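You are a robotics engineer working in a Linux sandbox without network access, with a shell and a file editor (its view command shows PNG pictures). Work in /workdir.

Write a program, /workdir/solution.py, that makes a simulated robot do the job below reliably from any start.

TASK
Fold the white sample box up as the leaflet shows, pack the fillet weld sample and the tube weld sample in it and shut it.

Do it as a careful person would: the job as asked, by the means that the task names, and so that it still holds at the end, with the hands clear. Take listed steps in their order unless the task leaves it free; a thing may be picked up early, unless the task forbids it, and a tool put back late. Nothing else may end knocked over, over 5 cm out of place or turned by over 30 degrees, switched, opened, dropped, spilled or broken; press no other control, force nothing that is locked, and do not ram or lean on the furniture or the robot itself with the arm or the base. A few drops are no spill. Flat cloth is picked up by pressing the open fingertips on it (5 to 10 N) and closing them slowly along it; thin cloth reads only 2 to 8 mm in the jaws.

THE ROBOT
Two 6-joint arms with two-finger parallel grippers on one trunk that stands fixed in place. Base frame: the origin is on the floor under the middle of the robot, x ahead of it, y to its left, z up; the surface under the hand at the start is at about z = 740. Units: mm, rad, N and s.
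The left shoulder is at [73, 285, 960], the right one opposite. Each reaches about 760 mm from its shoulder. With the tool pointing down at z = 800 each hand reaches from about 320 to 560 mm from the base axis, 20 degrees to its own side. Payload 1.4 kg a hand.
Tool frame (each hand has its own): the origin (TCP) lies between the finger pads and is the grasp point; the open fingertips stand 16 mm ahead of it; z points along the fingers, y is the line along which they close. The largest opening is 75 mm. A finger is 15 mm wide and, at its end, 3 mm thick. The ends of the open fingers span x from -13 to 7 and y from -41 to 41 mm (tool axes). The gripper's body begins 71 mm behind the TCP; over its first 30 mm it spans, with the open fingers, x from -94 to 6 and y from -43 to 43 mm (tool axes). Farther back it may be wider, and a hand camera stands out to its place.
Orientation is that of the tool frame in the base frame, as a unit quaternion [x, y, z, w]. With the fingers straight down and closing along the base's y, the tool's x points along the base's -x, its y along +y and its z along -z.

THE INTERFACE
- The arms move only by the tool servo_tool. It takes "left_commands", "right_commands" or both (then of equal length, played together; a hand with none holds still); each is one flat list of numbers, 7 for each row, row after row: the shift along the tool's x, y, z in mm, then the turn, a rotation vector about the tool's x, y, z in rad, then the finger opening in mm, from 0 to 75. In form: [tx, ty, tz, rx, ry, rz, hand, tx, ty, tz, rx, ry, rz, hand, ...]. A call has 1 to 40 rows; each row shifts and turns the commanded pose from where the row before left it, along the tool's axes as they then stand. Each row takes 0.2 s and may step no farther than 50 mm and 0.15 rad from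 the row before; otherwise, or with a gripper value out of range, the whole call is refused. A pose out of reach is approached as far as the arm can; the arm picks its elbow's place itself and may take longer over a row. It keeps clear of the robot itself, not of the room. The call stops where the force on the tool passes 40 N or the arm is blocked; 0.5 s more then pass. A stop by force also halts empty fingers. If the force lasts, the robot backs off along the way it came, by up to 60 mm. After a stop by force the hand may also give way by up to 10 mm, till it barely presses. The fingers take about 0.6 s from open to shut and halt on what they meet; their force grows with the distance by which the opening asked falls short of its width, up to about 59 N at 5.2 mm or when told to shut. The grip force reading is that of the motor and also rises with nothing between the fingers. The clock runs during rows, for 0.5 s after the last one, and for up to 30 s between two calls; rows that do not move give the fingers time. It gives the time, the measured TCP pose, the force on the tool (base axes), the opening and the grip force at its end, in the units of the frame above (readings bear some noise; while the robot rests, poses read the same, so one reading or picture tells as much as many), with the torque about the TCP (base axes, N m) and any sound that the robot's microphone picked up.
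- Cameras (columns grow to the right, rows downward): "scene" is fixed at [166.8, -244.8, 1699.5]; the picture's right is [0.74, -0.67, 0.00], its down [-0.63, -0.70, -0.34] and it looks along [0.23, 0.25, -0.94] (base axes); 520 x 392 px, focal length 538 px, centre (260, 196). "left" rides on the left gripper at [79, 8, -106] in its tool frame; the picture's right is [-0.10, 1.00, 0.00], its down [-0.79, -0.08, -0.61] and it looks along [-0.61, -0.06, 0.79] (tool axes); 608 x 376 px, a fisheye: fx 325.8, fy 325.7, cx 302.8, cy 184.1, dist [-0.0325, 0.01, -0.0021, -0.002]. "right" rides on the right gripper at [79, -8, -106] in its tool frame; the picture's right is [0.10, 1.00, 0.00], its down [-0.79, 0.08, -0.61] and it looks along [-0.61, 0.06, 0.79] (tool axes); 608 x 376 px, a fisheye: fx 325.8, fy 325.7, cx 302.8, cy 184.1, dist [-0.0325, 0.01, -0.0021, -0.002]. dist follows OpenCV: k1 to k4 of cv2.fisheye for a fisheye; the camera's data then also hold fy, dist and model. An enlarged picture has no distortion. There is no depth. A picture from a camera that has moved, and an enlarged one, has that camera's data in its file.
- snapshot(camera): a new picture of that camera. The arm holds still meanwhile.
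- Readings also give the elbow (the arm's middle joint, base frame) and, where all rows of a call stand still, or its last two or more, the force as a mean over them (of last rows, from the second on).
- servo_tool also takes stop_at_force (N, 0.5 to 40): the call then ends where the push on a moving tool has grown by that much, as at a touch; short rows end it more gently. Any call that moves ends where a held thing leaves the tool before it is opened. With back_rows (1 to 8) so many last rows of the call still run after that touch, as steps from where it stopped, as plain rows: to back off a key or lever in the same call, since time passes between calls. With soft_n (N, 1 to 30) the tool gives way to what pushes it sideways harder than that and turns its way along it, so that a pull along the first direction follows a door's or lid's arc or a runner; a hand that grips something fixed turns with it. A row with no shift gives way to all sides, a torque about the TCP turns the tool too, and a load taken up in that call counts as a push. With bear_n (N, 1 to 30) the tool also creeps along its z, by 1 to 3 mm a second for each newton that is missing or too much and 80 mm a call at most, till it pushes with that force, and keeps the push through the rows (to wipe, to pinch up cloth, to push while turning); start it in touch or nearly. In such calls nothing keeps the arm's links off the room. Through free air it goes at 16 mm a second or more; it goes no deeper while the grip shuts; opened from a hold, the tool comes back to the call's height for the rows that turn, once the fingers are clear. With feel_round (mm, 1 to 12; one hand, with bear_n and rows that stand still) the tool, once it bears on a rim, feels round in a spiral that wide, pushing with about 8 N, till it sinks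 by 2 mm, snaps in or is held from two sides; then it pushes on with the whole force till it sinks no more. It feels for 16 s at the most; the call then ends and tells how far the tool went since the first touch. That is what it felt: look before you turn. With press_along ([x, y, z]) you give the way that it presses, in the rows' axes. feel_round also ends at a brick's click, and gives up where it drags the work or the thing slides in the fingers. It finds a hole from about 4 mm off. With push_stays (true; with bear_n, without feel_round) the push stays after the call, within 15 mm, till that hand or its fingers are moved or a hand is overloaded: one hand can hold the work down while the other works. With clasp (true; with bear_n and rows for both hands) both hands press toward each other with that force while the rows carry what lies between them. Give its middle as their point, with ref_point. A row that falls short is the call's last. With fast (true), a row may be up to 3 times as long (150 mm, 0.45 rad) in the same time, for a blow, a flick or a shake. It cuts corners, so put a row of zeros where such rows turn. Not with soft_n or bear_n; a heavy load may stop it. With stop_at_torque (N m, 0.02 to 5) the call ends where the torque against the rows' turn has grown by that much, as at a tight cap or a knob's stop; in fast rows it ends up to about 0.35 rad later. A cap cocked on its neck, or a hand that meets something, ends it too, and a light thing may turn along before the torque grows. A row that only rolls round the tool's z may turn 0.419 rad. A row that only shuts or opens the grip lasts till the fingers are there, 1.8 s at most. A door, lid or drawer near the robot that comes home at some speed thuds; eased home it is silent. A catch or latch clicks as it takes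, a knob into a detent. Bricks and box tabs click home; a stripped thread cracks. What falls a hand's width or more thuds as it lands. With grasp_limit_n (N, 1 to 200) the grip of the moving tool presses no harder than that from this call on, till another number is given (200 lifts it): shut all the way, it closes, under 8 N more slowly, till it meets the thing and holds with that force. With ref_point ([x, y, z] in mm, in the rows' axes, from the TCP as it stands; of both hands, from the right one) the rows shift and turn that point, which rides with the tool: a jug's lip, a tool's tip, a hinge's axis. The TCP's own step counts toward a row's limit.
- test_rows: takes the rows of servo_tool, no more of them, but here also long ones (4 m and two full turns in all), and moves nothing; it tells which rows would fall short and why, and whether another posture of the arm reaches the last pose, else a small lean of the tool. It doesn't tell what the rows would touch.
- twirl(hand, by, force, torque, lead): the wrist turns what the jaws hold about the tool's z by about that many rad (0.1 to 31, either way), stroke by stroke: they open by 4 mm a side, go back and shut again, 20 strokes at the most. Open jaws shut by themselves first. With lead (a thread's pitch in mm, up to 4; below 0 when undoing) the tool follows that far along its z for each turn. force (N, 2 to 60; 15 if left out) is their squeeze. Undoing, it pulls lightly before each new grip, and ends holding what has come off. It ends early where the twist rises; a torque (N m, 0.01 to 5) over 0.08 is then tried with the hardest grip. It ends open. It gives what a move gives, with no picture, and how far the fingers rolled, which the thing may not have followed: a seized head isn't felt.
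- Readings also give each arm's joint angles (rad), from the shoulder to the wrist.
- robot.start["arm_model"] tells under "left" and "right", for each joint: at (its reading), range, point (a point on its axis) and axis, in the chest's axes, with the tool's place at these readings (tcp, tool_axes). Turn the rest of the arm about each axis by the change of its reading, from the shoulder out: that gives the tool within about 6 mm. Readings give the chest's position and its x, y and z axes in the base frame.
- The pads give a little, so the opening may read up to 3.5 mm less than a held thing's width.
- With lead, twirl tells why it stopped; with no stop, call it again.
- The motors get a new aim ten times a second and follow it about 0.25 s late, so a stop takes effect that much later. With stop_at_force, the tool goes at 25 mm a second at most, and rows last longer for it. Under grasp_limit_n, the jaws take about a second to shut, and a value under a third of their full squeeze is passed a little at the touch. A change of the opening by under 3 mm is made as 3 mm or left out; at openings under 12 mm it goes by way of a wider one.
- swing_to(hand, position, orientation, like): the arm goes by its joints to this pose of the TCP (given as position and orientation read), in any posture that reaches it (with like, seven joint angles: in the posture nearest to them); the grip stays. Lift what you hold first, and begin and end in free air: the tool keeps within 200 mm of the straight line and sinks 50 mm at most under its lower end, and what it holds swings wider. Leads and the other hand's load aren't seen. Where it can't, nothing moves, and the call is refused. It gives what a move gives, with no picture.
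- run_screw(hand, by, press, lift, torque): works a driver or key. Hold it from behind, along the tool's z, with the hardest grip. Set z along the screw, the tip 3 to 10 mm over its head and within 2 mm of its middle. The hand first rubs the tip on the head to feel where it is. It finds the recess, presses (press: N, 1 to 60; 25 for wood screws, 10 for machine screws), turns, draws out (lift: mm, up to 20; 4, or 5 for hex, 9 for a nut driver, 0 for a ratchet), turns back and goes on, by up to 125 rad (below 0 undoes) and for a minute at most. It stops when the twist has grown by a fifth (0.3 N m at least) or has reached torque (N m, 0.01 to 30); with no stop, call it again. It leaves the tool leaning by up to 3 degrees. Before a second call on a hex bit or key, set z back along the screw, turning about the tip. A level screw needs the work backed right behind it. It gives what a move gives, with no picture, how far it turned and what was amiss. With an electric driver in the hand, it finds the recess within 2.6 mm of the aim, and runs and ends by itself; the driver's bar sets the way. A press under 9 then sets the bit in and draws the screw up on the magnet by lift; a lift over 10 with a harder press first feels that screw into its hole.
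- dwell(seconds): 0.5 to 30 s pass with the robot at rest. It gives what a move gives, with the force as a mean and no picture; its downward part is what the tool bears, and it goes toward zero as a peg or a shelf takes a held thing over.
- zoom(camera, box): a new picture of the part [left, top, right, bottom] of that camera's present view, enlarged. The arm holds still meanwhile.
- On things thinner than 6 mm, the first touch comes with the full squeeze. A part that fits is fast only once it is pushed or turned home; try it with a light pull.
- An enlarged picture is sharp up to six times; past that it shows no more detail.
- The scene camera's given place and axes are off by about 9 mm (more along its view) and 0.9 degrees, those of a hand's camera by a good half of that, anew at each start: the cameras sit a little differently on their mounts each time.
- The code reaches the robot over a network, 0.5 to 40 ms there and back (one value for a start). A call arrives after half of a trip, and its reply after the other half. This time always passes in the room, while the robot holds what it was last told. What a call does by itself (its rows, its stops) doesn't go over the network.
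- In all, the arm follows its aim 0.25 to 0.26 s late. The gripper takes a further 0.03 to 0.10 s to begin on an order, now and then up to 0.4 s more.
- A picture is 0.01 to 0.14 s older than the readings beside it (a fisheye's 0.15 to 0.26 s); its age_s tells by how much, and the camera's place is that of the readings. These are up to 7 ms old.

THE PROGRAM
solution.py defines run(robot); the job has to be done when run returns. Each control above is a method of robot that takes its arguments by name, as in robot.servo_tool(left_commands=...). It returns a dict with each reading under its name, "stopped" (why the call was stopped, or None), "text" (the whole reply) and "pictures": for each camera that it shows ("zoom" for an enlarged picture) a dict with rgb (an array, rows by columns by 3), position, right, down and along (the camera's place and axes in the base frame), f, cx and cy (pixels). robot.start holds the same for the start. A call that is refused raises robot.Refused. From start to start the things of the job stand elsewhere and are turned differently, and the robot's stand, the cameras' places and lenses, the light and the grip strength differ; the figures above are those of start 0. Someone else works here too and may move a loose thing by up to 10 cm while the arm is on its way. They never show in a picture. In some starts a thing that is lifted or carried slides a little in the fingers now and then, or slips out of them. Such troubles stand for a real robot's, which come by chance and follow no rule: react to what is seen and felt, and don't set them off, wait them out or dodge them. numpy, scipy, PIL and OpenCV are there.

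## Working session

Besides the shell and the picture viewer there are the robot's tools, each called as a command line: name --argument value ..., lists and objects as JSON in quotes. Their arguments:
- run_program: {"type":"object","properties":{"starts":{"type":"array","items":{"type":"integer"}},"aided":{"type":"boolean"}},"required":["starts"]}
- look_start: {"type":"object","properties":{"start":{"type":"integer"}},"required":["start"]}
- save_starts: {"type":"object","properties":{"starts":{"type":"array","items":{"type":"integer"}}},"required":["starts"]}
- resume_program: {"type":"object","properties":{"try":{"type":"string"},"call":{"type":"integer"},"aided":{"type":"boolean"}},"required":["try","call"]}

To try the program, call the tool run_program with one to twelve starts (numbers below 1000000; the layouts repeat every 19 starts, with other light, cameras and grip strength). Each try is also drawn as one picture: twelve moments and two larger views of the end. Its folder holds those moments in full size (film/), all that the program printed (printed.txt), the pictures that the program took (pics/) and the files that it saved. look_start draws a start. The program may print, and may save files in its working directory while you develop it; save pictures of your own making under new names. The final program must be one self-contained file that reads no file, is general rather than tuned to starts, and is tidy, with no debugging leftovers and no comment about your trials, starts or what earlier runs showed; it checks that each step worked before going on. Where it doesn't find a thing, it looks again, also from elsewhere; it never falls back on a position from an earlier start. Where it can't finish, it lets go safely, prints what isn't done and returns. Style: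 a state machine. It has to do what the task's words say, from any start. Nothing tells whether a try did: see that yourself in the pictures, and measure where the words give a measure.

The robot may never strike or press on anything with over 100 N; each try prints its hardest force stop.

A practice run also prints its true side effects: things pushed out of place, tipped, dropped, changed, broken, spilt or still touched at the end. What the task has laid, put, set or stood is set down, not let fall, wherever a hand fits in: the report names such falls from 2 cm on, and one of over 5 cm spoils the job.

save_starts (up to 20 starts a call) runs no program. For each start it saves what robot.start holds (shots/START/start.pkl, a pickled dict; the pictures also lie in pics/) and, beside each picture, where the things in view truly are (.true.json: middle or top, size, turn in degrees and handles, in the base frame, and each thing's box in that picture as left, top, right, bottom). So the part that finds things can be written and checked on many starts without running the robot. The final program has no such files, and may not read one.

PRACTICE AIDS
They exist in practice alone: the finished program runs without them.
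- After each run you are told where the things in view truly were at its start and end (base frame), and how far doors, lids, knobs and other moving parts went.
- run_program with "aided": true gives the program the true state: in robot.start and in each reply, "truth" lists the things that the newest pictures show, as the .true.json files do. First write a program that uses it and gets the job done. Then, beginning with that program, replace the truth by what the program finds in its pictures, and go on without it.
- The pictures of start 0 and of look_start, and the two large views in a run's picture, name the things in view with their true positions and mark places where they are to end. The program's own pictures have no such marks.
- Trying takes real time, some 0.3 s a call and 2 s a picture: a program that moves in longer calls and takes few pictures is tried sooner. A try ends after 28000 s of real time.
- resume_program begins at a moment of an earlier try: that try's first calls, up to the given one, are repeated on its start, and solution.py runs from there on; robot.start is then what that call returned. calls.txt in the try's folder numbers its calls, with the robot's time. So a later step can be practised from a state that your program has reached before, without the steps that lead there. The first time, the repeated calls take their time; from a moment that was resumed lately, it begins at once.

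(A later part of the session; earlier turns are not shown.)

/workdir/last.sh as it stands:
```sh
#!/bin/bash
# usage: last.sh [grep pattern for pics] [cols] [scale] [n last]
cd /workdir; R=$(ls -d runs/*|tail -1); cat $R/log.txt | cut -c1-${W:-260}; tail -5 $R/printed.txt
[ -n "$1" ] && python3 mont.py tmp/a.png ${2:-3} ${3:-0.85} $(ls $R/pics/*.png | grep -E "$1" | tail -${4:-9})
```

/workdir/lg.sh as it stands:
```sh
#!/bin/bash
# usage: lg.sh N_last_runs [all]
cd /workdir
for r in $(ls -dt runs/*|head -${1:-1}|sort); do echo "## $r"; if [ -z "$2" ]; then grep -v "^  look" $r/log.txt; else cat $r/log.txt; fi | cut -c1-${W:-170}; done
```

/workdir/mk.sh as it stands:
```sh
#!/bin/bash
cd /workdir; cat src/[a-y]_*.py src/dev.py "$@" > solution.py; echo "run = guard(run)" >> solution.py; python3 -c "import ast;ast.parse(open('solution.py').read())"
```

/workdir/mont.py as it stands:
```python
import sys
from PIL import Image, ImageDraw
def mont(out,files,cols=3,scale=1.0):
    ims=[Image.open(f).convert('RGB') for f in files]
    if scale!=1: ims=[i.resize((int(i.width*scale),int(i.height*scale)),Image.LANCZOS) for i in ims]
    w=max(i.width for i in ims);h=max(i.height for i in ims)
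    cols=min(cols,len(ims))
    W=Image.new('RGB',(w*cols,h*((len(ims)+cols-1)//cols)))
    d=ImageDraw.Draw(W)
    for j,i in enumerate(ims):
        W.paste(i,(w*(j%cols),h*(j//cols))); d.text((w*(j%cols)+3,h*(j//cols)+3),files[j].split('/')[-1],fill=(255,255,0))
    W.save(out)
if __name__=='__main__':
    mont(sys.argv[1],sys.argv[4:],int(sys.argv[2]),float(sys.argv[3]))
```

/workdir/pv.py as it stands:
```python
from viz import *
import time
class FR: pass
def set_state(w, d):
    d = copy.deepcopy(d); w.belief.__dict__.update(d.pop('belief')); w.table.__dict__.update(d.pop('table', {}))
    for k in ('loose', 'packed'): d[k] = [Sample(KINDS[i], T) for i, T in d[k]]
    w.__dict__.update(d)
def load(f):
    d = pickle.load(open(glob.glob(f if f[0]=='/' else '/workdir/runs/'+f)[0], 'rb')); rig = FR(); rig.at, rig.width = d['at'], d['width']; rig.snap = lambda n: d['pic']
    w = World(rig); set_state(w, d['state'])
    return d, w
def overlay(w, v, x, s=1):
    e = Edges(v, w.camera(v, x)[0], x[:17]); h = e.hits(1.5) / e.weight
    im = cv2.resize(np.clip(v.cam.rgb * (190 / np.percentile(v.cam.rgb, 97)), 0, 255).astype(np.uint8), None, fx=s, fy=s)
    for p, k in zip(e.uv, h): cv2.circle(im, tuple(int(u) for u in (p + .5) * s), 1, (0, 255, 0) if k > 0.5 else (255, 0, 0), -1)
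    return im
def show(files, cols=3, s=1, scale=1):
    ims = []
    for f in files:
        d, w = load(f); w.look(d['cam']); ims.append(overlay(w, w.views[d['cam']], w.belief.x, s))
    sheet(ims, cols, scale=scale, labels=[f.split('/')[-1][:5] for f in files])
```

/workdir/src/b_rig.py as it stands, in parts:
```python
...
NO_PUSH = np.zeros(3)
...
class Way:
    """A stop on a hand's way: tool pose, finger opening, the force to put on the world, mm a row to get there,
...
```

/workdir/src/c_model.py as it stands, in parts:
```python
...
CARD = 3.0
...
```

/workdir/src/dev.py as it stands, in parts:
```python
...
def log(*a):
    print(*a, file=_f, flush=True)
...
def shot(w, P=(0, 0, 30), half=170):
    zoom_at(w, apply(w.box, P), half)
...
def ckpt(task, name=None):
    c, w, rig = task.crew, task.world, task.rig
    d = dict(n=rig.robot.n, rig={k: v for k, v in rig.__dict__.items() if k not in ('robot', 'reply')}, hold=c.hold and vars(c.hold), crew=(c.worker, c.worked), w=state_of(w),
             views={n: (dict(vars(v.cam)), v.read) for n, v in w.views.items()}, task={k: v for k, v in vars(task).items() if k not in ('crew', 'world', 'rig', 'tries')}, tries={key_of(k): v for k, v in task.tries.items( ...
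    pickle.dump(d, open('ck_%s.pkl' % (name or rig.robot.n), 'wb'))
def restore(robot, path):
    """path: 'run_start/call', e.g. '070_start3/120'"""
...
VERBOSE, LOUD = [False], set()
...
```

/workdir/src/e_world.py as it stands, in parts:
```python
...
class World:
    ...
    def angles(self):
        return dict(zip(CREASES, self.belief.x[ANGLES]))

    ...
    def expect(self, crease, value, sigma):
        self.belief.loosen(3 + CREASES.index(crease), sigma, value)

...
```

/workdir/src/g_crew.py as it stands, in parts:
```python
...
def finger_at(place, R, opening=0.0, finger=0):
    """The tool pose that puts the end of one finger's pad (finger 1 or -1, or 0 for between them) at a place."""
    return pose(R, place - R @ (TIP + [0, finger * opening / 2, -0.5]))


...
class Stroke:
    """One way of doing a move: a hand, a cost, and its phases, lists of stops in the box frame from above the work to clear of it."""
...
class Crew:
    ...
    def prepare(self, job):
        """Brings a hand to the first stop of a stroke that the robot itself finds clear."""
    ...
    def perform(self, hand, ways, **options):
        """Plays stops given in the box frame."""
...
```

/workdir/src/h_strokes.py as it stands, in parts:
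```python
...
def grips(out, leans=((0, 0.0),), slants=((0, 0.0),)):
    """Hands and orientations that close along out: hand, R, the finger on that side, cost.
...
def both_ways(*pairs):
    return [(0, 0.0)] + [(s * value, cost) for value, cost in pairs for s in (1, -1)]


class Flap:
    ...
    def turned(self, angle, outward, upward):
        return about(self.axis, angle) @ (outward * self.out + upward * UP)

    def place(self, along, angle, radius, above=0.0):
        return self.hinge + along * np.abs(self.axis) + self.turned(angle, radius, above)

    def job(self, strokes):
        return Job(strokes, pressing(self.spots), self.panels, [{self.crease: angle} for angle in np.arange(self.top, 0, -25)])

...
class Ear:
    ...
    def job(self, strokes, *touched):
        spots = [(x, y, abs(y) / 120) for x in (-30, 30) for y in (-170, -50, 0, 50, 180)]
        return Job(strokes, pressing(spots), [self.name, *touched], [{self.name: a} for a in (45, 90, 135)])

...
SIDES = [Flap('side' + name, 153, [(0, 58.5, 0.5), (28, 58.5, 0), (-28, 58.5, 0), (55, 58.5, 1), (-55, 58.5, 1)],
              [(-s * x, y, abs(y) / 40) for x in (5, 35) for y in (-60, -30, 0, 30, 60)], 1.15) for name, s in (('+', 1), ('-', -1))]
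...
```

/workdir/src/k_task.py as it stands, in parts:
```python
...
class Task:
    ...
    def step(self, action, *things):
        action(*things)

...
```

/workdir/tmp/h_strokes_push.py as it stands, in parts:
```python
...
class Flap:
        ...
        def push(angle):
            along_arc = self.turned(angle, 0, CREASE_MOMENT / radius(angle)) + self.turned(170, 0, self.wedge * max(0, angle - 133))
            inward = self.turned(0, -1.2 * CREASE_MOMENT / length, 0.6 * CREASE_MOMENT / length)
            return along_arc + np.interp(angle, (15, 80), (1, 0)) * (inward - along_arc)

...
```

run_program --starts '[2,7]' --aided true

```text
start 2: the program ran to its end; ended at 1090 s after 670 calls; force stops 1, the hardest at 40 N; side effects: none; picture: runs/070_start2/film.png
truly, at the start (base frame, mm): white sample box middle [417.0, 39.0, 741.0], turned 0.0 degrees; fillet weld sample middle [645.0, -259.0, 749.0], turned -50.0 degrees; white sample box inside top [417.0, 41.0, 743.0], turned 0.0 degrees; tube weld sample middle [253.0, -176.0, 751.0], turned 91.0 degrees; white sample box inner wall middle [416.0, -136.0, 741.0], turned to -0.0 degrees (shut 90.0, open 0.0); large ball finial middle [396.0, 520.0, 766.0], turned -90.0 degrees; white sample box wall top middle [416.0, -104.0, 741.0], turned to -0.0 degrees (shut 90.0, open 0.0); white sample box left front ear middle [311.0, -68.0, 741.0], turned to -0.0 degrees (shut 90.0, open 0.0); white sample box front wall middle [416.0, -71.0, 741.0], turned to -0.0 degrees (shut 90.0, open 0.0); white sample box lid flap middle [418.0, 356.0, 741.0], turned to 0.0 degrees (shut 90.0, open 0.0); white sample box left lid wing middle [323.0, 259.0, 741.0], turned to 0.0 degrees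 (shut 90.0, open 0.0); large ball finial middle [396.0, 590.0, 766.0], turned -90.0 degrees; small ball finial middle [466.0, 520.0, 760.0], turned -90.0 degrees; white sample box lid middle [418.0, 256.0, 741.0], turned to 0.0 degrees (shut 90.0, open 0.0); white sample box right front ear middle [522.0, -69.0, 741.0], turned to -0.0 degrees (shut 90.0, open 0.0); small ball finial middle [466.0, 590.0, 760.0], turned -90.0 degrees
truly, at the end (base frame, mm): white sample box middle [354.0, -292.0, 741.0], turned -5.0 degrees; fillet weld sample middle [645.0, -259.0, 749.0], turned -50.0 degrees; white sample box inside top [354.0, -290.0, 743.0], turned -5.0 degrees; tube weld sample middle [253.0, -176.0, 751.0], turned 91.0 degrees; white sample box inner wall middle [344.0, -403.0, 810.0], turned to 70.6 degrees (shut 90.0, open 0.0); white sample box left front ear middle [291.0, -365.0, 778.0], turned to 89.3 degrees (shut 90.0, open 0.0); white sample box left side middle [269.0, -284.0, 769.0], turned to 73.0 degrees (shut 90.0, open 0.0); white sample box wall top middle [343.0, -417.0, 784.0], turned to 11.0 degrees (shut 90.0, open 0.0); white sample box front wall middle [345.0, -394.0, 761.0], turned to 42.7 degrees (shut 90.0, open 0.0); white sample box right front ear middle [399.0, -375.0, 775.0], turned to 86.8 degrees (shut 90.0, open 0.0); white sample box left back ear middle [303.0, -200.0, 777.0], turned to 72.1 degrees (shut 90.0, open 0.0); white sample box right side middle [435.0, -298.0, 770.0], turned to 81.2 degrees (shut 90.0, open 0.0); white sample box right back ear middle [412.0, -218.0, 775.0], turned to 89.0 degrees (shut 90.0, open 0.0); white sample box back wall middle [363.0, -182.0, 749.0], turned to 15.7 degrees (shut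 90.0, open 0.0); large ball finial middle [396.0, 520.0, 766.0], turned -90.0 degrees; white sample box left lid wing middle [278.0, -70.0, 779.0], turned to 0.9 degrees (shut 90.0, open 0.0)
truly, parts that move: white sample box inner wall turns from 90 (shut) to 0 (open) degrees: -0 at the start, -0 to 122.6 on the way, 70.6 at the end; white sample box wall top turns from 90 (shut) to 0 (open) degrees: -0 at the start, -2.3 to 69.8 on the way, 11 at the end; white sample box left front ear turns from 90 (shut) to 0 (open) degrees: -0 at the start, -21.1 to 135.7 on the way, 89.3 at the end; white sample box front wall turns from 90 (shut) to 0 (open) degrees: -0 at the start, -1.3 to 93.2 on the way, 42.7 at the end; white sample box lid flap turns from 90 (shut) to 0 (open) degrees: 0 at the start, 0 to 1.4 on the way, 1 at the end; white sample box left lid wing turns from 90 (shut) to 0 (open) degrees: 0 at the start, 0 to 0.9 on the way, 0.9 at the end; white sample box lid turns from 90 (shut) to 0 (open) degrees: 0 at the start, -0.6 to 8 on the way, -0.6 at the end; white sample box right front ear turns from 90 (shut) to 0 (open) degrees: -0 at the start, -15.6 to 134.5 on the way, 86.8 at the end

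start 7: the program ran to its end; ended at 1211 s after 814 calls; force stops 1, the hardest at 41 N; side effects: none; picture: runs/070_start7/film.png
truly, at the start (base frame, mm): white sample box middle [388.0, 127.0, 741.0], turned -6.0 degrees; fillet weld sample middle [502.0, -119.0, 749.0], turned -79.0 degrees; white sample box inside top [388.0, 129.0, 743.0], turned -6.0 degrees; tube weld sample middle [623.0, -99.0, 751.0], turned 14.0 degrees; white sample box left back ear middle [294.0, 244.0, 741.0], turned to 0.0 degrees (shut 90.0, open 0.0); white sample box back wall middle [399.0, 237.0, 741.0], turned to -0.0 degrees (shut 90.0, open 0.0); white sample box left side middle [283.0, 137.0, 741.0], turned to -0.0 degrees (shut 90.0, open 0.0); white sample box left front ear middle [272.0, 30.0, 741.0], turned to -0.0 degrees (shut 90.0, open 0.0); white sample box left lid wing middle [316.0, 355.0, 741.0], turned to 0.0 degrees (shut 90.0, open 0.0); white sample box lid middle [410.0, 342.0, 741.0], turned to 0.0 degrees (shut 90.0, open 0.0); white sample box inner wall middle [371.0, -47.0, 741.0], turned to -0.0 degrees (shut 90.0, open 0.0); white sample box wall top middle [374.0, -16.0, 741.0], turned to -0.0 degrees (shut 90.0, open 0.0); white sample box right back ear middle [504.0, 223.0, 741.0], turned to 0.0 degrees (shut 90.0, open 0.0); white sample box front wall middle [377.0, 17.0, 741.0], turned to -0.0 degrees (shut 90.0, open 0.0); white sample box right side middle [493.0, 116.0, 741.0], turned to -0.0 degrees (shut 90.0, open 0.0); white sample box right lid wing middle [504.0, 336.0, 741.0], turned to 0.0 degrees (shut 90.0, open 0.0)
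truly, at the end (base frame, mm): white sample box middle [455.0, 36.0, 741.0], turned -27.0 degrees; fillet weld sample middle [502.0, -119.0, 749.0], turned -79.0 degrees; white sample box inside top [456.0, 37.0, 743.0], turned -27.0 degrees; tube weld sample middle [623.0, -99.0, 751.0], turned 14.0 degrees; white sample box inner wall middle [397.0, -77.0, 808.0], turned to 67.1 degrees (shut 90.0, open 0.0); white sample box left front ear middle [372.0, -10.0, 776.0], turned to 88.8 degrees (shut 90.0, open 0.0); white sample box left back ear middle [444.0, 129.0, 775.0], turned to 92.0 degrees (shut 90.0, open 0.0); white sample box wall top middle [395.0, -80.0, 778.0], turned to -1.8 degrees (shut 90.0, open 0.0); white sample box front wall middle [407.0, -57.0, 759.0], turned to 37.0 degrees (shut 90.0, open 0.0); white sample box right front ear middle [464.0, -57.0, 774.0], turned to 90.5 degrees (shut 90.0, open 0.0); white sample box left side middle [382.0, 74.0, 770.0], turned to 79.2 degrees (shut 90.0, open 0.0); white sample box back wall middle [506.0, 134.0, 745.0], turned to 7.8 degrees (shut 90.0, open 0.0); white sample box right side middle [526.0, -1.0, 770.0], turned to 83.4 degrees (shut 90.0, open 0.0); white sample box left lid wing middle [472.0, 274.0, 759.0], turned to 1.4 degrees (shut 90.0, open 0.0); white sample box right back ear middle [536.0, 82.0, 774.0], turned to 89.3 degrees (shut 90.0, open 0.0); white sample box lid middle [554.0, 227.0, 758.0], turned to -1.5 degrees (shut 90.0, open 0.0)
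truly, parts that move: white sample box left back ear turns from 90 (shut) to 0 (open) degrees: 0 at the start, -36.7 to 147.7 on the way, 92 at the end; white sample box back wall turns from 90 (shut) to 0 (open) degrees: -0 at the start, -2.3 to 30.7 on the way, 7.8 at the end; white sample box left side turns from 90 (shut) to 0 (open) degrees: -0 at the start, -0 to 90.9 on the way, 79.2 at the end; white sample box left front ear turns from 90 (shut) to 0 (open) degrees: -0 at the start, -36.8 to 140.2 on the way, 88.8 at the end; white sample box left lid wing turns from 90 (shut) to 0 (open) degrees: 0 at the start, -0.1 to 2.1 on the way, 1.4 at the end; white sample box lid turns from 90 (shut) to 0 (open) degrees: 0 at the start, -1.5 to 0.4 on the way, -1.5 at the end; white sample box inner wall turns from 90 (shut) to 0 (open) degrees: -0 at the start, -0 to 132.9 on the way, 67.1 at the end; white sample box wall top turns from 90 (shut) to 0 (open) degrees: -0 at the start, -22.1 to 83.8 on the way, -1.8 at the end
```

```bash
cd /workdir; ./lg.sh 2
```

```text
## runs/070_start2
STATE 0 t0 cpu0 survey
STATE 35 t34 cpu4 fold_side side+
 DRAG [400.  175.   -0.4]
  -> box=407,155,742,-2,0
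 job 55 l z[ -2   0 -10] x[ 2 10  0] hold [-35 -60] z[  3   0 -10] 
 TROUBLE 55 the left hand cannot reach
   !! call 57 servo_tool None :: right hand out of reach, approached as far as the arm can: row 6 (row 6: the arm would meet the other arm; short by 8.0 mm and 0.0 rad)
   !! call 58 servo_tool None :: right hand out of reach, approached as far as the arm can: row 2 (row 2: the arm would meet the other arm; short by 8.0 mm and 0.017 rad)
   !! call 59 servo_tool None :: right hand out of reach, approached as far as the arm can: row 2 (row 2: the arm would meet the other arm; short by 9.0 mm and 0.0 rad)
  =  | est S+=2
STATE 60 t75 cpu8 fold_side side+
 DRAG [375.   35.   -1.9]
  -> box=384,55,742,-3,0
 job 82 l z[ -2   0 -10] x[ -2 -10   0] hold [-35 -30] z[  3  -2 -10] 
  = S+=81 be+=-14 fe+=-16 box=382,56,741,-2,0 | est S+=82 be+=-13 fe+=-15
STATE 98 t140 cpu13 fold_side side-
 job 110 l z[  2   0 -10] x[-2 10  0] hold [  5 -60] z[  2   3 -10] 
  = S-=81 be-=-21 fe-=-21 box=386,55,741,-4,0 | est S-=81 be-=-22 fe-=-21
STATE 126 t189 cpu17 turn_ear back ear+
 job 138 l z[ -1  -2 -10] x[ 2  9 -3] hold [  30 -170] z[  0   0 -10] 
  = S+=78 be+=68 box=386,56,742,-4,0 | est S+=78 be+=70
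STATE 141 t221 cpu19 squash_ear back ear+
 job 145 l z[  0   0 -10] x[ 0 10  0] hold [  30 -170] z[  0   0 -10] 
   !! call 148 servo_tool stopped in row 29 (left hand): the held thing left the tool; the commanded pose is now the measured one :: stopped in row 29 (left hand): the he
  = S+=81 be+=91 F=-1 box=385,56,742,-4,0 | est S+=81 be+=92
STATE 150 t240 cpu20 turn_ear back ear-
 job 167 r z[-1  4 -9] x[ 3 -8 -5] hold [ 30 180] z[  0  -3 -10] 
  = be-=57 F=0 box=386,55,742,-4,0 | est be-=59 fe-=-9
STATE 173 t282 cpu24 squash_ear back ear-
 job 190 l z[  0   0 -10] x[ 0 10  0] hold [  30 -170] z[  0   0 -10] 
  = S-=78 be-=91 F=-1 | est S-=78 be-=92 fe-=-22
STATE 195 t325 cpu29 turn_ear front ear+
 job 209 r z[ -1   2 -10] x[ 2 -9 -3] hold [ 30 180] z[  0   0 -10] 
  = S+=79 fe+=69 F=-0 | est S+=79 fe+=70
STATE 212 t362 cpu31 squash_ear front ear+
 job 216 r z[  0   2 -10] x[  0 -10  -2] hold [ 30 180] z[  0   0 -10] 
  = fe+=91 | est fe+=92
STATE 221 t380 cpu33 turn_ear front ear-
 job 235 l z[  0  -2 -10] x[ 4  9 -2] hold [  30 -170] z[-5  3 -8] 
  = fe-=68 | est fe-=69
STATE 238 t418 cpu34 squash_ear front ear-
 job 242 l z[  0  -2 -10] x[ 0 10 -2] hold [  30 -170] z[-5  3 -8] 
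  = fe-=90 | est fe-=91
STATE 247 t436 cpu36 fold front
 job 261 r z[  0   2 -10] x[-10  -2   0] hold [-25  10] z[  0  -3 -10] 
  = F=24 box=385,55,741,-4,0 | est F=25
STATE 276 t483 cpu38 nudge side+
 job 290 l z[  0  -3 -10] x[-5 -8  3] hold [-30   0] z[  0   0 -10] 
  = S+=82 | est S+=82
STATE 292 t512 cpu40 nudge side-
 job 306 r z[  0   0 -10] x[-9  5  0] hold [-30 180] z[  0   0 -10] 
  = S-=79 box=385,55,742,-4,0 | est 
STATE 308 t543 cpu42 roll_front
 job 320 r z[-4  1 -9] x[-9 -1  4] hold [ 0 35] z[  3  -2 -10] 
  = S-=81 F=52 T=23 I=40 box=385,55,741,-4,0 | est S-=82 F=52 T=30 I=34
STATE 339 t602 cpu53 nudge side+
 job 353 l z[  0  -3 -10] x[-5 -8  3] hold [-30   0] z[  3  -2 -10] 
  =  | est 
STATE 355 t631 cpu55 nudge side-
 job 369 r z[  0   0 -10] x[-9  5  0] hold [-30 180] z[  0   0 -10] 
  = box=385,55,742,-4,0 | est 
STATE 371 t661 cpu57 roll_front
 job 383 r z[-4  1 -9] x[-9 -1  4] hold [-35  15] z[  2  -3 -10] 
   !! call 387 servo_tool stopped in row 3 (right hand): the held thing left the tool; the commanded pose is now the measured one :: stopped in row 3 (right hand): the he
   !! call 388 servo_tool stopped in row 3 (right hand): the held thing left the tool; the commanded pose is now the measured one :: stopped in row 3 (right hand): the he
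   !! call 390 servo_tool stopped in row 3 (right hand): the held thing left the tool; the commanded pose is now the measured one :: stopped in row 3 (right hand): the he
   !! call 395 servo_tool stopped in row 7 (right hand): the held thing left the tool; the commanded pose is now the measured one :: stopped in row 7 (right hand): the he
   !! call 396 servo_tool stopped in row 5 (right hand): the held thing left the tool; the commanded pose is now the measured one :: stopped in row 5 (right hand): the he
  = be-=88 fe+=88 fe-=88 T=38 I=68 box=386,46,742,-7,0 | est fe+=85 fe-=96 F=46 T=53 I=62
STATE 434 t774 cpu73 nudge side+
 job 456 l z[  2  -3 -10] x[-5  8 -3] hold [-30   0] z[  2   3 -10] 
  = box=386,46,741,-7,0 | est F=54 T=49 I=57
STATE 458 t811 cpu76 nudge side-
 job 472 r z[  0   0 -10] x[-9  5  0] hold [-30 180] z[  0   0 -10] 
  = box=386,46,742,-7,0 | est 
STATE 474 t840 cpu79 roll_front
 job 486 r z[-4  1 -9] x[-9 -1  4] hold [ 0 35] z[  3  -2 -10] 
   !! call 520 servo_tool stopped in row 6 (left hand): the force on the tool passed its limit at 40 N (the readings are from after the stop); the commanded pose is now t
 TROUBLE 520 the right hand was stopped on its way: stopped in row 6 (left hand): the force on the tool passed its limit at 40 N (the readings are from after the stop); t
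 TROUBLE 543 the box is not where it was
STATE 543 t955 cpu99 survey
STATE 570 t979 cpu104 survey
STATE 595 t1005 cpu114 survey
STATE 620 t1033 cpu127 survey
STATE 645 t1061 cpu139 survey
END t1089 cpu151 survey failed (the box is not where it was) S+=81 S-=73 be+=89 be-=72 fe+=87 fe-=89 F=43 T=11 I=71 B=16 box=354,-292,741,-5,0
## runs/070_start7
STATE 0 t0 cpu0 survey
  = box=388,127,741,-6,0 | est 
STATE 56 t60 cpu10 fold_side side+
 job 67 l z[ -2   0 -10] x[ -2 -10   0] hold [-35 -60] z[  3   0 -10] 
 job 79 l z[ -2   0 -10] x[ -2 -10   0] hold [-35 -60] z[  3   0 -10] 
 job 90 l z[ -2   0 -10] x[ -2 -10   0] hold [-35 -60] z[  3   0 -10] 
  = box=388,127,741,-5,0 | est S+=3
STATE 99 t118 cpu17 fold_side side+
 job 103 l z[ -2   0 -10] x[ -2 -10   0] hold [-35 -60] z[  3   0 -10] 
  = box=384,131,741,-2,0 | est S+=1
STATE 122 t152 cpu20 fold_side side+
 job 126 l z[ -2   0 -10] x[ -2 -10   0] hold [-35 -60] z[  3   0 -10] 
  = S+=8 box=381,134,741,0,0 | est S+=8
STATE 146 t188 cpu23 fold_side side+
 job 150 l z[ -2   0 -10] x[ -2 -10   0] hold [-35 -60] z[  3   0 -10] 
  = S+=16 box=378,136,741,2,0 | est S+=17
STATE 169 t224 cpu28 fold_side side+
 job 173 l z[ -2   0 -10] x[  0 -10   0] hold [-35 -60] z[  3   0 -10] 
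  = S+=83 fe+=-29 box=377,137,741,3,0 | est S+=83 be+=-27 fe+=-29
STATE 188 t259 cpu33 fold_side side-
 job 207 r z[  2   0 -10] x[ -2 -10   0] hold [ 5 60] z[ -2  -3 -10] 
  = S-=84 be+=-29 be-=-37 fe-=-37 box=379,137,741,4,0 | est S-=85 be-=-38 fe-=-40
STATE 277 t321 cpu40 turn_ear back ear+
 job 296 l z[ -1   0 -10] x[5 9 0] hold [-30 -50] z[  0   0 -10] 
  = be+=57 | est be+=59
STATE 299 t367 cpu43 squash_ear back ear+
 job 316 l z[  0   0 -10] x[  0 -10   0] hold [ -30 -170] z[  0   0 -10] 
  = S+=81 box=379,137,742,4,0 | est S+=81 be+=91
STATE 323 t407 cpu47 turn_ear back ear-
 SHUNT [400. 105. -15.]
  -> be+=90 box=404,96,742,-16,0
 job 347 l z[  2  -2 -10] x[ 6 -8  3] hold [  30 -170] z[  0   0 -10] 
  = S-=81 be-=68 | est S-=81 be-=69
STATE 350 t465 cpu53 squash_ear back ear-
 job 354 l z[  0   0 -10] x[ 0 10  0] hold [  30 -170] z[  0   0 -10] 
   !! call 360 servo_tool stopped in row 5 (left hand): the held thing left the tool; the commanded pose is now the measured one :: stopped in row 5 (left hand): the held
 TROUBLE 360 the left hand was stopped on its way: stopped in row 5 (left hand): the held thing left the tool; the commanded pose is now the measured one
  = S-=79 be-=91 F=-1 box=423,116,742,-21,0 | est be-=92
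STATE 366 t494 cpu56 turn_ear front ear+
 job 377 r z[-3  4 -9] x[ 4 -8 -5] hold [ 30 180] z[  0   0 -10] 
  = S+=83 fe+=47 | est S+=83 fe+=49
STATE 380 t522 cpu58 squash_ear front ear+
 job 384 r z[ 0  4 -9] x[ 0 -9 -4] hold [ 30 180] z[  0   0 -10] 
  = S+=78 fe+=91 F=-0 | est S+=79 fe+=93
STATE 389 t541 cpu61 turn_ear front ear-
 job 403 l z[-3 -4 -9] x[ 6  7 -4] hold [  30 -170] z[ -2   3 -10] 
  = S-=81 fe-=72 | est fe-=72
STATE 406 t580 cpu63 squash_ear front ear-
 job 410 l z[ 0 -4 -9] x[ 0  9 -4] hold [  30 -170] z[ -2   3 -10] 
  = S-=78 fe-=92 | est S-=78 fe-=92
STATE 416 t600 cpu65 fold front
 job 430 r z[  0   2 -10] x[-10  -2   0] hold [ 0 10] z[  2  -3 -10] 
  = F=26 box=423,116,741,-21,0 | est F=26
STATE 441 t644 cpu67 nudge side+
 job 455 l z[  2  -3 -10] x[ 0 10 -3] hold [-30 -40] z[  2   3 -10] 
  = S+=84 | est 
STATE 457 t674 cpu68 nudge side-
 job 469 l z[  0   0 -10] x[  0 -10   0] hold [ 30 -40] z[  0   3 -10] 
  = S-=86 | est S+=82 S-=76
STATE 471 t698 cpu69 roll_front
 SHUNT [400. 105. -30.]
   !! call 480 servo_tool stopped in row 8 (left hand): the force on the tool passed its limit at 41 N (the readings are from after the stop); the commanded pose is now t
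 TROUBLE 480 the left hand was stopped at its work: stopped in row 8 (left hand): the force on the tool passed its limit at 41 N (the readings are from after the stop); t
STATE 481 t727 cpu78 nudge side+
 job 540 l z[  2  -3 -10] x[  0 -10   3] hold [-30 -40] z[  3   0 -10] 
  = box=441,113,741,-20,0 | est S-=86 T=2
STATE 542 t784 cpu85 roll_front
 SHUNT [425. 105. -30.]
  -> box=420,100,742,-30,0
 job 564 r z[-4  1 -9] x[-9 -1  4] hold [-35  35] z[  3  -2 -10] 
   !! call 573 servo_tool stopped in row 4 (right hand): the held thing left the tool; the commanded pose is now the measured one :: stopped in row 4 (right hand): the he
  = fe+=88 fe-=89 F=52 T=48 I=54 box=419,101,742,-30,0 | est fe+=87 F=53 T=48 I=53
STATE 606 t908 cpu101 roll_front
 job 615 r z[-4  1 -9] x[-9 -1  4] hold [-35  35] z[  3  -2 -10] 
  = fe+=91 T=5 I=77 | est fe+=91 F=51 T=39 I=44
STATE 641 t959 cpu107 roll_front
 job 650 r z[-4  1 -9] x[-9 -1  4] hold [-35  35] z[  3  -2 -10] 
   !! call 689 servo_tool stopped in row 4 (right hand): the held thing left the tool; the commanded pose is now the measured one :: stopped in row 4 (right hand): the he
 TROUBLE 689 the right hand was stopped on its way: stopped in row 4 (right hand): the held thing left the tool; the commanded pose is now the measured one
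  = S-=66 be+=89 be-=44 fe-=72 F=37 T=-2 I=67 B=8 L=-2 w-=1 box=455,36,741,-27,0 | est T=30 I=30
STATE 712 t1062 cpu124 roll_front
 TROUBLE 735 the box is not where it was
STATE 736 t1097 cpu130 survey
  =  | est S-=66 be-=48 fe-=72 F=33 I=37 B=5 w+=5
STATE 790 t1161 cpu149 squash_ear back ear-
 job 801 l z[  0  -2 -10] x[  0 -10   2] hold [-30 -50] z[  0   0 -10] 
  = S-=79 be-=92 fe-=89 | est S-=79 be-=94 w+=3
STATE 807 t1193 cpu152 squash_ear front ear-
 TROUBLE 807 no room to work on the front ear-
STATE 810 t1203 cpu153 squash_ear front ear-
 TROUBLE 810 no room to work on the front ear-
STATE 812 t1207 cpu155 squash_ear front ear-
 TROUBLE 812 no room to work on the front ear-
STATE 814 t1211 cpu157 squash_ear front ear-
 TROUBLE 814 no room to work on the front ear-
END t1211 cpu159 squash ear failed (no room to work on the front ear-) S+=83 S-=79 be+=89 be-=92 fe+=90 fe-=89 F=37 T=-2 I=67 B=8 L=-2 w-=1
```

```bash
cd /workdir && cat > exp20.py <<'E'


def press_job(self, start, radius=49.0):
    strokes = []
    for (hand, R, finger, cost), along in itertools.product(grips(self.out, ((8, 0.0), (18, 0.5)), both_ways((14, 0.5))), (0, 25, -25)):
        def way(angle, r, above=0.0, push=NO_PUSH, pace=8.0):
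            return Way(finger_at(self.place(along, angle, r, above - CARD / 2), R), 0.0, push, pace)
        near = [way(start, 95, -16), way(start, 44, -16, pace=12)]
        over = [way(a, np.interp(a, (90, 135), (44, radius)), -2, self.turned(a, 0, 4.5)) for a in (start, 100, 118, 133)]
        press = [way(a, radius, -1, self.turned(170, 0, f), 4) for a, f in ((145, 10), (152, 15), (158, 20), (163, 24), (167, 28), (170, 32))]
        back = [way(a, 46, -2, self.turned(a, 0, f), 10) for a, f in ((160, 4), (140, 2), (115, 1), (95, 0))] + [way(84, 46, -12), way(84, 100, -12, pace=14)]
        strokes.append(Stroke(hand, cost + abs(along) / 50, near, over, press, back))
    return self.job(strokes)

def run(robot):
    task, c, w, rig = restore(robot, '070_start2/126')
    for side in SIDES:
        s = c.prepare(press_job(side, w.angles[side.crease]))
        VERBOSE[0] = True
        near, over, press, back = s.phases
        c.perform(s.hand, near + over)
        for way in press:
            try: c.perform(s.hand, [way], rest=2)
            except Trouble as t: log(t); break
            log('     force', rig.force[s.hand].round(), 'asked', way.push.round())
        shot(w, half=130)
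        c.perform(s.hand, back)
        VERBOSE[0] = False
        for n in side.panels: w.expect(n, w.angles[n], 20)
        task.step(task.inspect)
    ckpt(task)
E
./mk.sh exp20.py
```

```text
(no output)
```

resume_program --try "runs/070_start2" --call 126 --aided true

```text
start 2: the program ran to its end; ended at 315 s after 65 calls; force stops 1, the hardest at 42 N; side effects: sample box is still touched; picture: runs/071_start2/film.png
truly, at the start (base frame, mm): white sample box middle [417.0, 39.0, 741.0], turned 0.0 degrees; fillet weld sample middle [645.0, -259.0, 749.0], turned -50.0 degrees; white sample box inside top [417.0, 41.0, 743.0], turned 0.0 degrees; tube weld sample middle [253.0, -176.0, 751.0], turned 91.0 degrees; white sample box inner wall middle [416.0, -136.0, 741.0], turned to -0.0 degrees (shut 90.0, open 0.0); large ball finial middle [396.0, 520.0, 766.0], turned -90.0 degrees; white sample box wall top middle [416.0, -104.0, 741.0], turned to -0.0 degrees (shut 90.0, open 0.0); white sample box left front ear middle [311.0, -68.0, 741.0], turned to -0.0 degrees (shut 90.0, open 0.0); white sample box front wall middle [416.0, -71.0, 741.0], turned to -0.0 degrees (shut 90.0, open 0.0); white sample box lid flap middle [418.0, 356.0, 741.0], turned to 0.0 degrees (shut 90.0, open 0.0); white sample box left lid wing middle [323.0, 259.0, 741.0], turned to 0.0 degrees (shut 90.0, open 0.0); large ball finial middle [396.0, 590.0, 766.0], turned -90.0 degrees; small ball finial middle [466.0, 520.0, 760.0], turned -90.0 degrees; white sample box lid middle [418.0, 256.0, 741.0], turned to 0.0 degrees (shut 90.0, open 0.0); white sample box right front ear middle [522.0, -69.0, 741.0], turned to -0.0 degrees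 (shut 90.0, open 0.0); small ball finial middle [466.0, 590.0, 760.0], turned -90.0 degrees
truly, at the end (base frame, mm): white sample box middle [350.0, 173.0, 741.0], turned -30.0 degrees; fillet weld sample middle [645.0, -259.0, 749.0], turned -50.0 degrees; white sample box inside top [350.0, 174.0, 743.0], turned -30.0 degrees; tube weld sample middle [253.0, -176.0, 751.0], turned 91.0 degrees; white sample box front wall middle [294.0, 77.0, 742.0], turned to 0.0 degrees (shut 90.0, open 0.0); white sample box wall top middle [277.0, 49.0, 742.0], turned to -0.0 degrees (shut 90.0, open 0.0); white sample box left side middle [285.0, 211.0, 771.0], turned to 92.3 degrees (shut 90.0, open 0.0); white sample box right side middle [413.0, 136.0, 771.0], turned to 95.5 degrees (shut 90.0, open 0.0); white sample box left front ear middle [219.0, 131.0, 771.0], turned to -34.5 degrees (shut 90.0, open 0.0); white sample box right front ear middle [381.0, 39.0, 772.0], turned to -43.9 degrees (shut 90.0, open 0.0); white sample box inner wall middle [261.0, 22.0, 742.0], turned to -0.0 degrees (shut 90.0, open 0.0); white sample box left back ear middle [325.0, 308.0, 771.0], turned to -29.4 degrees (shut 90.0, open 0.0); white sample box back wall middle [406.0, 268.0, 742.0], turned to 0.0 degrees (shut 90.0, open 0.0); white sample box right back ear middle [481.0, 211.0, 772.0], turned to -43.9 degrees (shut 90.0, open 0.0); white sample box left lid wing middle [379.0, 410.0, 742.0], turned to 0.0 degrees (shut 90.0, open 0.0); white sample box lid middle [459.0, 359.0, 742.0], turned to -0.0 degrees (shut 90.0, open 0.0)
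truly, parts that move: white sample box inner wall turns from 90 (shut) to 0 (open) degrees: -0 at the start, -0 to -0 on the way, -0 at the end; white sample box wall top turns from 90 (shut) to 0 (open) degrees: -0 at the start, -0 to -0 on the way, -0 at the end; white sample box left front ear turns from 90 (shut) to 0 (open) degrees: -0 at the start, -65.7 to -0 on the way, -34.5 at the end; white sample box front wall turns from 90 (shut) to 0 (open) degrees: -0 at the start, -0 to 0.7 on the way, 0 at the end; white sample box lid flap turns from 90 (shut) to 0 (open) degrees: 0 at the start, 0 to 0 on the way, 0 at the end; white sample box left lid wing turns from 90 (shut) to 0 (open) degrees: 0 at the start, 0 to 0 on the way, 0 at the end; white sample box lid turns from 90 (shut) to 0 (open) degrees: 0 at the start, 0 to 0 on the way, -0 at the end; white sample box right front ear turns from 90 (shut) to 0 (open) degrees: -0 at the start, -78.9 to -0 on the way, -43.9 at the end
```

```bash
cd /workdir; W=200 ./last.sh zoom 2 1 2 | grep -v "  look"
```

```text
 SHUNT [350. 175. -30.]
  -> S+=80 S-=80 be+=-14 be-=-21 fe+=-16 fe-=-21 box=351,174,742,-30,0
 job 150 l z[ -1   0 -10] x[  0 -10   0] hold [ -5 -60] z[  2   3 -10] 
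   . l tip [36.5 23.5 36.8] w 0 miss [9 2 3] felt [-2  0 -2] | S+=140 be+=-15 box=351,174,741,-30,0
   . l tip [34.1 24.  31.5] w 0 miss [4 1 0] felt [-1  0 -9] | S+=146 be+=-27 fe+=-27
     force [ 3. -3.  7.] asked [ -2.   0. -10.]
   . l tip [30.5 24.  26.4] w 0 miss [4 1 0] felt [ -2   0 -13] | S+=152 be+=-46 fe+=-46
     force [ 3. -3. 11.] asked [ -3.   0. -15.]
   . l tip [26.4 23.9 18.7] w 0 miss [5 1 3] felt [ -3   0 -17] | S+=161 be+=-76 fe+=-76
     force [ 2. -3. 16.] asked [ -3.   0. -20.]
   . l tip [23.6 23.3 15.9] w 0 miss [6 2 2] felt [ -4   0 -22] | S+=162 be+=-79 fe+=-79
     force [ 3. -2. 25.] asked [ -4.   0. -24.]
   . l tip [22.6 22.9 12.7] w 0 miss [6 2 2] felt [ -5   0 -27] | 
     force [ 6. -4. 29.] asked [ -5.   0. -28.]
   . l tip [21.9 22.9 11.3] w 0 miss [6 2 1] felt [ -6   0 -32] | 
     force [ 6. -4. 33.] asked [ -6.   0. -32.]
   . l tip [101.   25.1  99. ] w 0 miss [-1  0  1] felt [ 0  0 -1] | S+=96 be+=-44 fe+=-44
  = box=350,174,741,-30,0 | est S+=96 S-=80 be+=-44 be-=-22 fe+=-44 fe-=-21
 job 178 l z[  1  -2 -10] x[  0 -10   2] hold [  5 -60] z[  0   0 -10] 
   . l tip [-36.1  30.   38.8] w 0 miss [-9 -5  1] felt [ 2  0 -3] | S-=140
   . l tip [-31.9  31.2  30.8] w 0 miss [-6 -6  1] felt [  2  -1 -10] | S-=149 be-=-38 fe-=-38
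     force [-2.  2.  9.] asked [  2.   0. -10.]
   . l tip [-29.   31.3  25.1] w 0 miss [-5 -6  2] felt [  2   0 -14] | S-=155 be-=-55 fe-=-60
     force [-4.  2. 15.] asked [  3.   0. -15.]
   . l tip [-28.7  31.7  23.3] w 0 miss [-3 -6 -1] felt [  4  -1 -20] | S-=157 fe-=-64
     force [-7.  3. 24.] asked [  3.   0. -20.]
   . l tip [-28.6  31.7  22.2] w 0 miss [-2 -6 -4] felt [  6  -1 -25] | 
     force [-7.  2. 30.] asked [  4.   0. -24.]
   . l tip [-29.7  31.3  19. ] w 0 miss [ 0 -6 -4] felt [  7  -1 -30] | fe-=-66
     force [-9.  3. 35.] asked [  5.   0. -28.]
   !! call 185 servo_tool stopped in row 3 (left hand): the force on the tool passed its limit at 42 N (the readings are from after the stop); the commanded pose is now the measured one :: stopped in 
the left hand was stopped at its work: stopped in row 3 (left hand): the force on the tool passed its limit at 42 N (the readings are from after the stop); the commanded pose is now the measured one
   . l tip [-100.3   28.1   92.6] w 0 miss [ 0 -2  7] felt [-3  2 11] | S-=92 be-=-29 fe-=-34 box=350,173,741,-30,0
  =  | est S-=92 be-=-29 fe-=-34
```

```bash
cd /workdir; sed -n '/^STATE 474/,/^STATE 543/p' runs/070_start2/log.txt | cut -c1-120 | head -20; sed -n '/^STATE 441/,/^STATE 481/p' runs/070_start7/log.txt | cut -c1-120; sed -n '/^STATE 188/,/^STATE 277/p' runs/070_start7/log.txt | cut -c1-100 | head -20; sed -n '/^STATE 0/,/^STATE 56/p' runs/070_start7/log.txt | cut -c1-100 | grep -v spot; sed -n '486,521p' runs/070_start2/calls.txt | cut -c1-60 | awk '{printf "%s | ", $0}'
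```

```text
STATE 474 t840 cpu79 roll_front
  look 480 l 0.80/312 err [-3 -2 -1] be-+3 fe+-3 fe-+8 T+10 I-10 
  look 485 r 0.87/132 err [-5 -1 -1] be-+3 fe+-3 fe-+8 T+10 I-10 
 job 486 r z[-4  1 -9] x[-9 -1  4] hold [ 0 35] z[  3  -2 -10] 
  look 518 r 0.63/73 err [-5 -2 -2] be-+3 B-12 S+? fe+? fe-? F? T? I? 
   !! call 520 servo_tool stopped in row 6 (left hand): the force on the tool passed its limit at 40 N (the readings are
 TROUBLE 520 the right hand was stopped on its way: stopped in row 6 (left hand): the force on the tool passed its limit
  look 523 r FAIL err [-59  49  11] be-+21 B-21 L-4 S+? S-? fe+? fe-? F? T? I? 
  look 526 r FAIL err [-49  62  23] be-+20 B-16 S+? S-? fe+? fe-? F? T? I? 
  look 529 r FAIL err [-49 137  73] be-+20 B-43 L-8 S+? S-? fe+? fe-? F? T? I? 
  look 532 r FAIL err [-61  98  45] be-+19 B-36 L-5 S+? S-? fe+? fe-? F? T? I? 
  look 537 l FAIL err [ 16 319 -14] be-+19 S+? S-? fe+? fe-? F? T? I? 
  look 540 l FAIL err [ 16 319 -14] S+? S-? fe+? fe-? F? T? I? 
  look 543 l FAIL err [ 17 319 -14] be-+19 S+? S-? fe+? fe-? F? T? I? 
 TROUBLE 543 the box is not where it was
STATE 543 t955 cpu99 survey
STATE 441 t644 cpu67 nudge side+
  look 449 r 0.91/200 err [ 1 10  1] 
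  look 454 l 0.89/157 err [2 8 1] 
 job 455 l z[  2  -3 -10] x[ 0 10 -3] hold [-30 -40] z[  2   3 -10] 
  look 457 l 0.81/100 err [5 9 1] S+-5 
  look   spot  tub/tub [ 6 14] -0 | loose 4
  = S+=84 | est 
STATE 457 t674 cpu68 nudge side-
  look 463 r 0.88/208 err [4 9 1] S+-3 
  look 468 l 0.84/158 err [0 9 1] 
 job 469 l z[  0   0 -10] x[  0 -10   0] hold [ 30 -40] z[  0   3 -10] 
  look 471 l 0.79/97 err [-1  9  1] S--10 
  = S-=86 | est S+=82 S-=76
STATE 471 t698 cpu69 roll_front
 SHUNT [400. 105. -30.]
  look 479 l 0.86/154 err [-2  9  1] S--9 
   !! call 480 servo_tool stopped in row 8 (left hand): the force on the tool passed its limit at 41 N (the readings are
 TROUBLE 480 the left hand was stopped at its work: stopped in row 8 (left hand): the force on the tool passed its limit
STATE 481 t727 cpu78 nudge side+
STATE 188 t259 cpu33 fold_side side-
  look 196 l 0.61/208 err [-3  6  1] w-? 
  look 199 l 0.93/198 err [-4  7  1] 
  look 206 r 0.72/197 err [-2  7  1] S-+4 
 job 207 r z[  2   0 -10] x[ -2 -10   0] hold [ 5 60] z[ -2  -3 -10] 
  look 220 r 0.80/201 err [-2  6  1] fe--3 be-? 
  look 277 r 0.67/110 err [-2  7  1] fe--3 
  = S-=84 be+=-29 be-=-37 fe-=-37 box=379,137,741,4,0 | est S-=85 be-=-38 fe-=-40
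STATE 277 t321 cpu40 turn_ear back ear+
STATE 0 t0 cpu0 survey
  look 5 s 0.95/127 err [-3 15  0] 
  look 8 l 0.91/269 err [-8  7  0] 
  look 11 l 0.95/218 err [-10   3   0] 
  look 14 l 0.99/108 err [-11   2   0] 
  look 17 l 0.90/222 err [-11   2   0] 
  look 18 s 0.96/151 err [-11   2   0] 
  look 23 r 0.77/126 err [-7  4  1] S-? 
  look 26 r 0.79/200 err [-2  6  1] S-? 
  look 29 r 0.96/68 err [-3  6  1] S-? 
  look 32 r 0.84/319 err [-2  7  1] T? I? 
  look 33 s 0.95/113 err [-2  7  1] T? I? 
  look 36 r 0.81/119 err [-2  7  1] T? I? 
  look 39 r 0.64/211 err [-2  7  1] S-? T? I? 
  look 42 r 0.56/242 err [-1  7  1] T? I? 
  look 45 r 0.74/232 err [-1  7  1] T? I? 
  look 50 l 0.86/169 err [-1  7  1] T? I? 
  look 53 l 0.83/170 err [-1  7  1] T? I? 
  look 56 l 0.63/158 err [-1  7  1] T? I? 
  = box=388,127,741,-6,0 | est 
STATE 56 t60 cpu10 fold_side side+
486 869.9 s test_rows | 487 874.0 s servo_tool | 488 875.2 s servo_tool | 489 876.1 s servo_tool | 490 877.1 s servo_tool | 491 878.6 s servo_tool | 492 879.6 s servo_tool | 493 880.7 s servo_tool | 494 881.9 s servo_tool | 495 883.0 s servo_tool | 496 884.4 s servo_tool | 497 885.5 s servo_tool | 498 886.7 s servo_tool | 499 888.2 s servo_tool | 500 889.6 s servo_tool | 501 890.7 s servo_tool | 502 892.6 s servo_tool | 503 894.6 s servo_tool | 504 896.1 s servo_tool | 505 897.7 s servo_tool | 506 899.2 s servo_tool | 507 901.6 s servo_tool | 508 903.5 s servo_tool | 509 905.1 s servo_tool | 510 906.6 s servo_tool | 511 908.2 s servo_tool | 512 910.5 s servo_tool | 513 912.5 s servo_tool | 514 914.0 s servo_tool | 515 915.6 s servo_tool | 516 917.1 s servo_tool | 517 921.3 s servo_tool | 518 921.4 s snapshot | 519 923.8 s test_rows | 520 925.5 s servo_tool | 521 927.0 s servo_tool | 
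```

```bash
cd /workdir && python3 -c "
from pv import *
show(['070_start7/d471*','070_start7/d457*','070_start7/d042*','070_start2/d518*'],2)"
```

```text
(no output)
```

View /workdir/tmp/a.png

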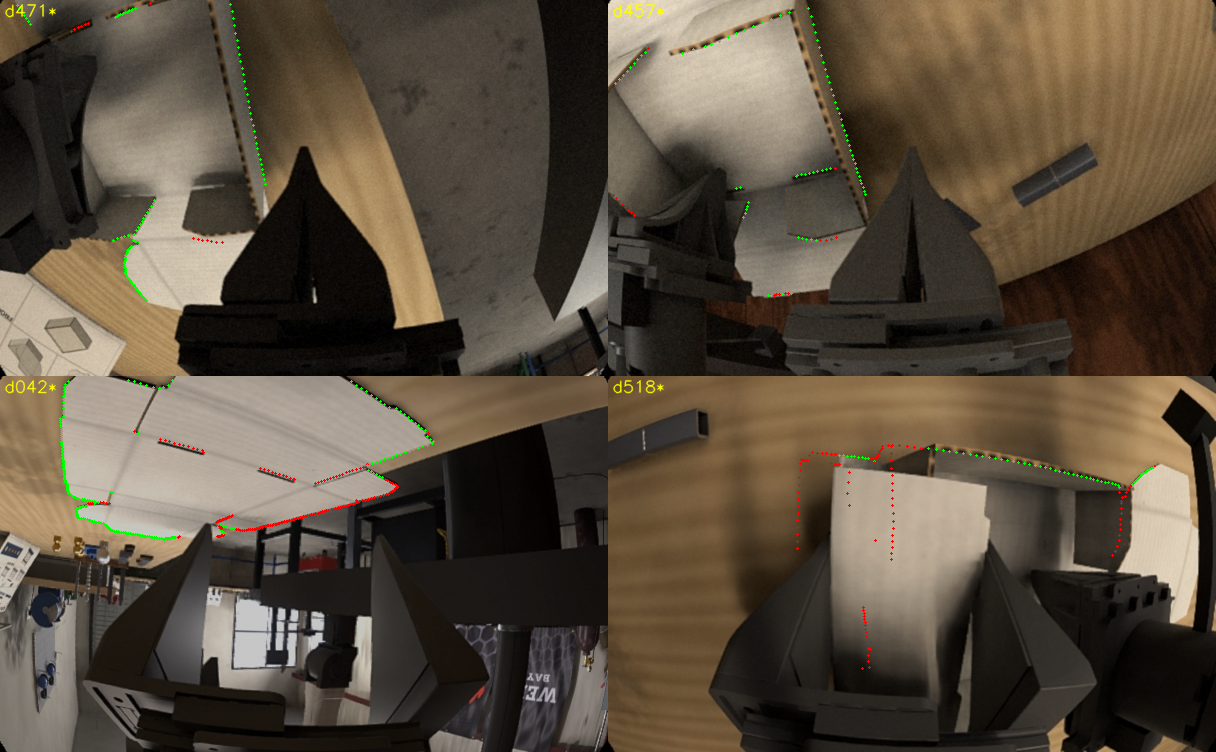

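```bash
cd /workdir && sed -n '/^STATE 350/,/^STATE 366/p' runs/070_start7/log.txt | cut -c1-110; sed -n '354,362p' runs/070_start7/calls.txt | cut -c1-100;  python3 -c "
from pv import *
show(['070_start7/d353*','070_start7/d358*','070_start7/d066*','070_start7/d078*'],2)"; ls runs/070_start7/d35* runs/070_start7/d0[67]*
```

```text
STATE 350 t465 cpu53 squash_ear back ear-
  look 353 l 0.92/200 err [-1  8  1] 
 job 354 l z[  0   0 -10] x[ 0 10  0] hold [  30 -170] z[  0   0 -10] 
  look 358 l FAIL err [-19  -6   6] F+12 T-8 I-12 S-? be-? 
   !! call 360 servo_tool stopped in row 5 (left hand): the held thing left the tool; the commanded pose is no
 TROUBLE 360 the left hand was stopped on its way: stopped in row 5 (left hand): the held thing left the tool;
  look 363 l 0.90/185 err [-3  7  1] be-? 
  look 366 l 0.93/205 err [-1  9  1] 
  look   spot  fil/fil [ 3 13] -0 | loose 4
  = S-=79 be-=91 F=-1 box=423,116,742,-21,0 | est be-=92
STATE 366 t494 cpu56 turn_ear front ear+
354 471.0 s test_rows
355 475.8 s servo_tool
356 477.1 s servo_tool
357 484.9 s servo_tool
358 485.0 s snapshot
359 485.6 s test_rows
360 487.3 s servo_tool
361 488.9 s servo_tool
362 492.2 s servo_tool
runs/070_start7/d061_right.pkl
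runs/070_start7/d066_left.pkl
runs/070_start7/d078_left.pkl
runs/070_start7/d350_left.pkl
runs/070_start7/d353_left.pkl
runs/070_start7/d358_left.pkl
```

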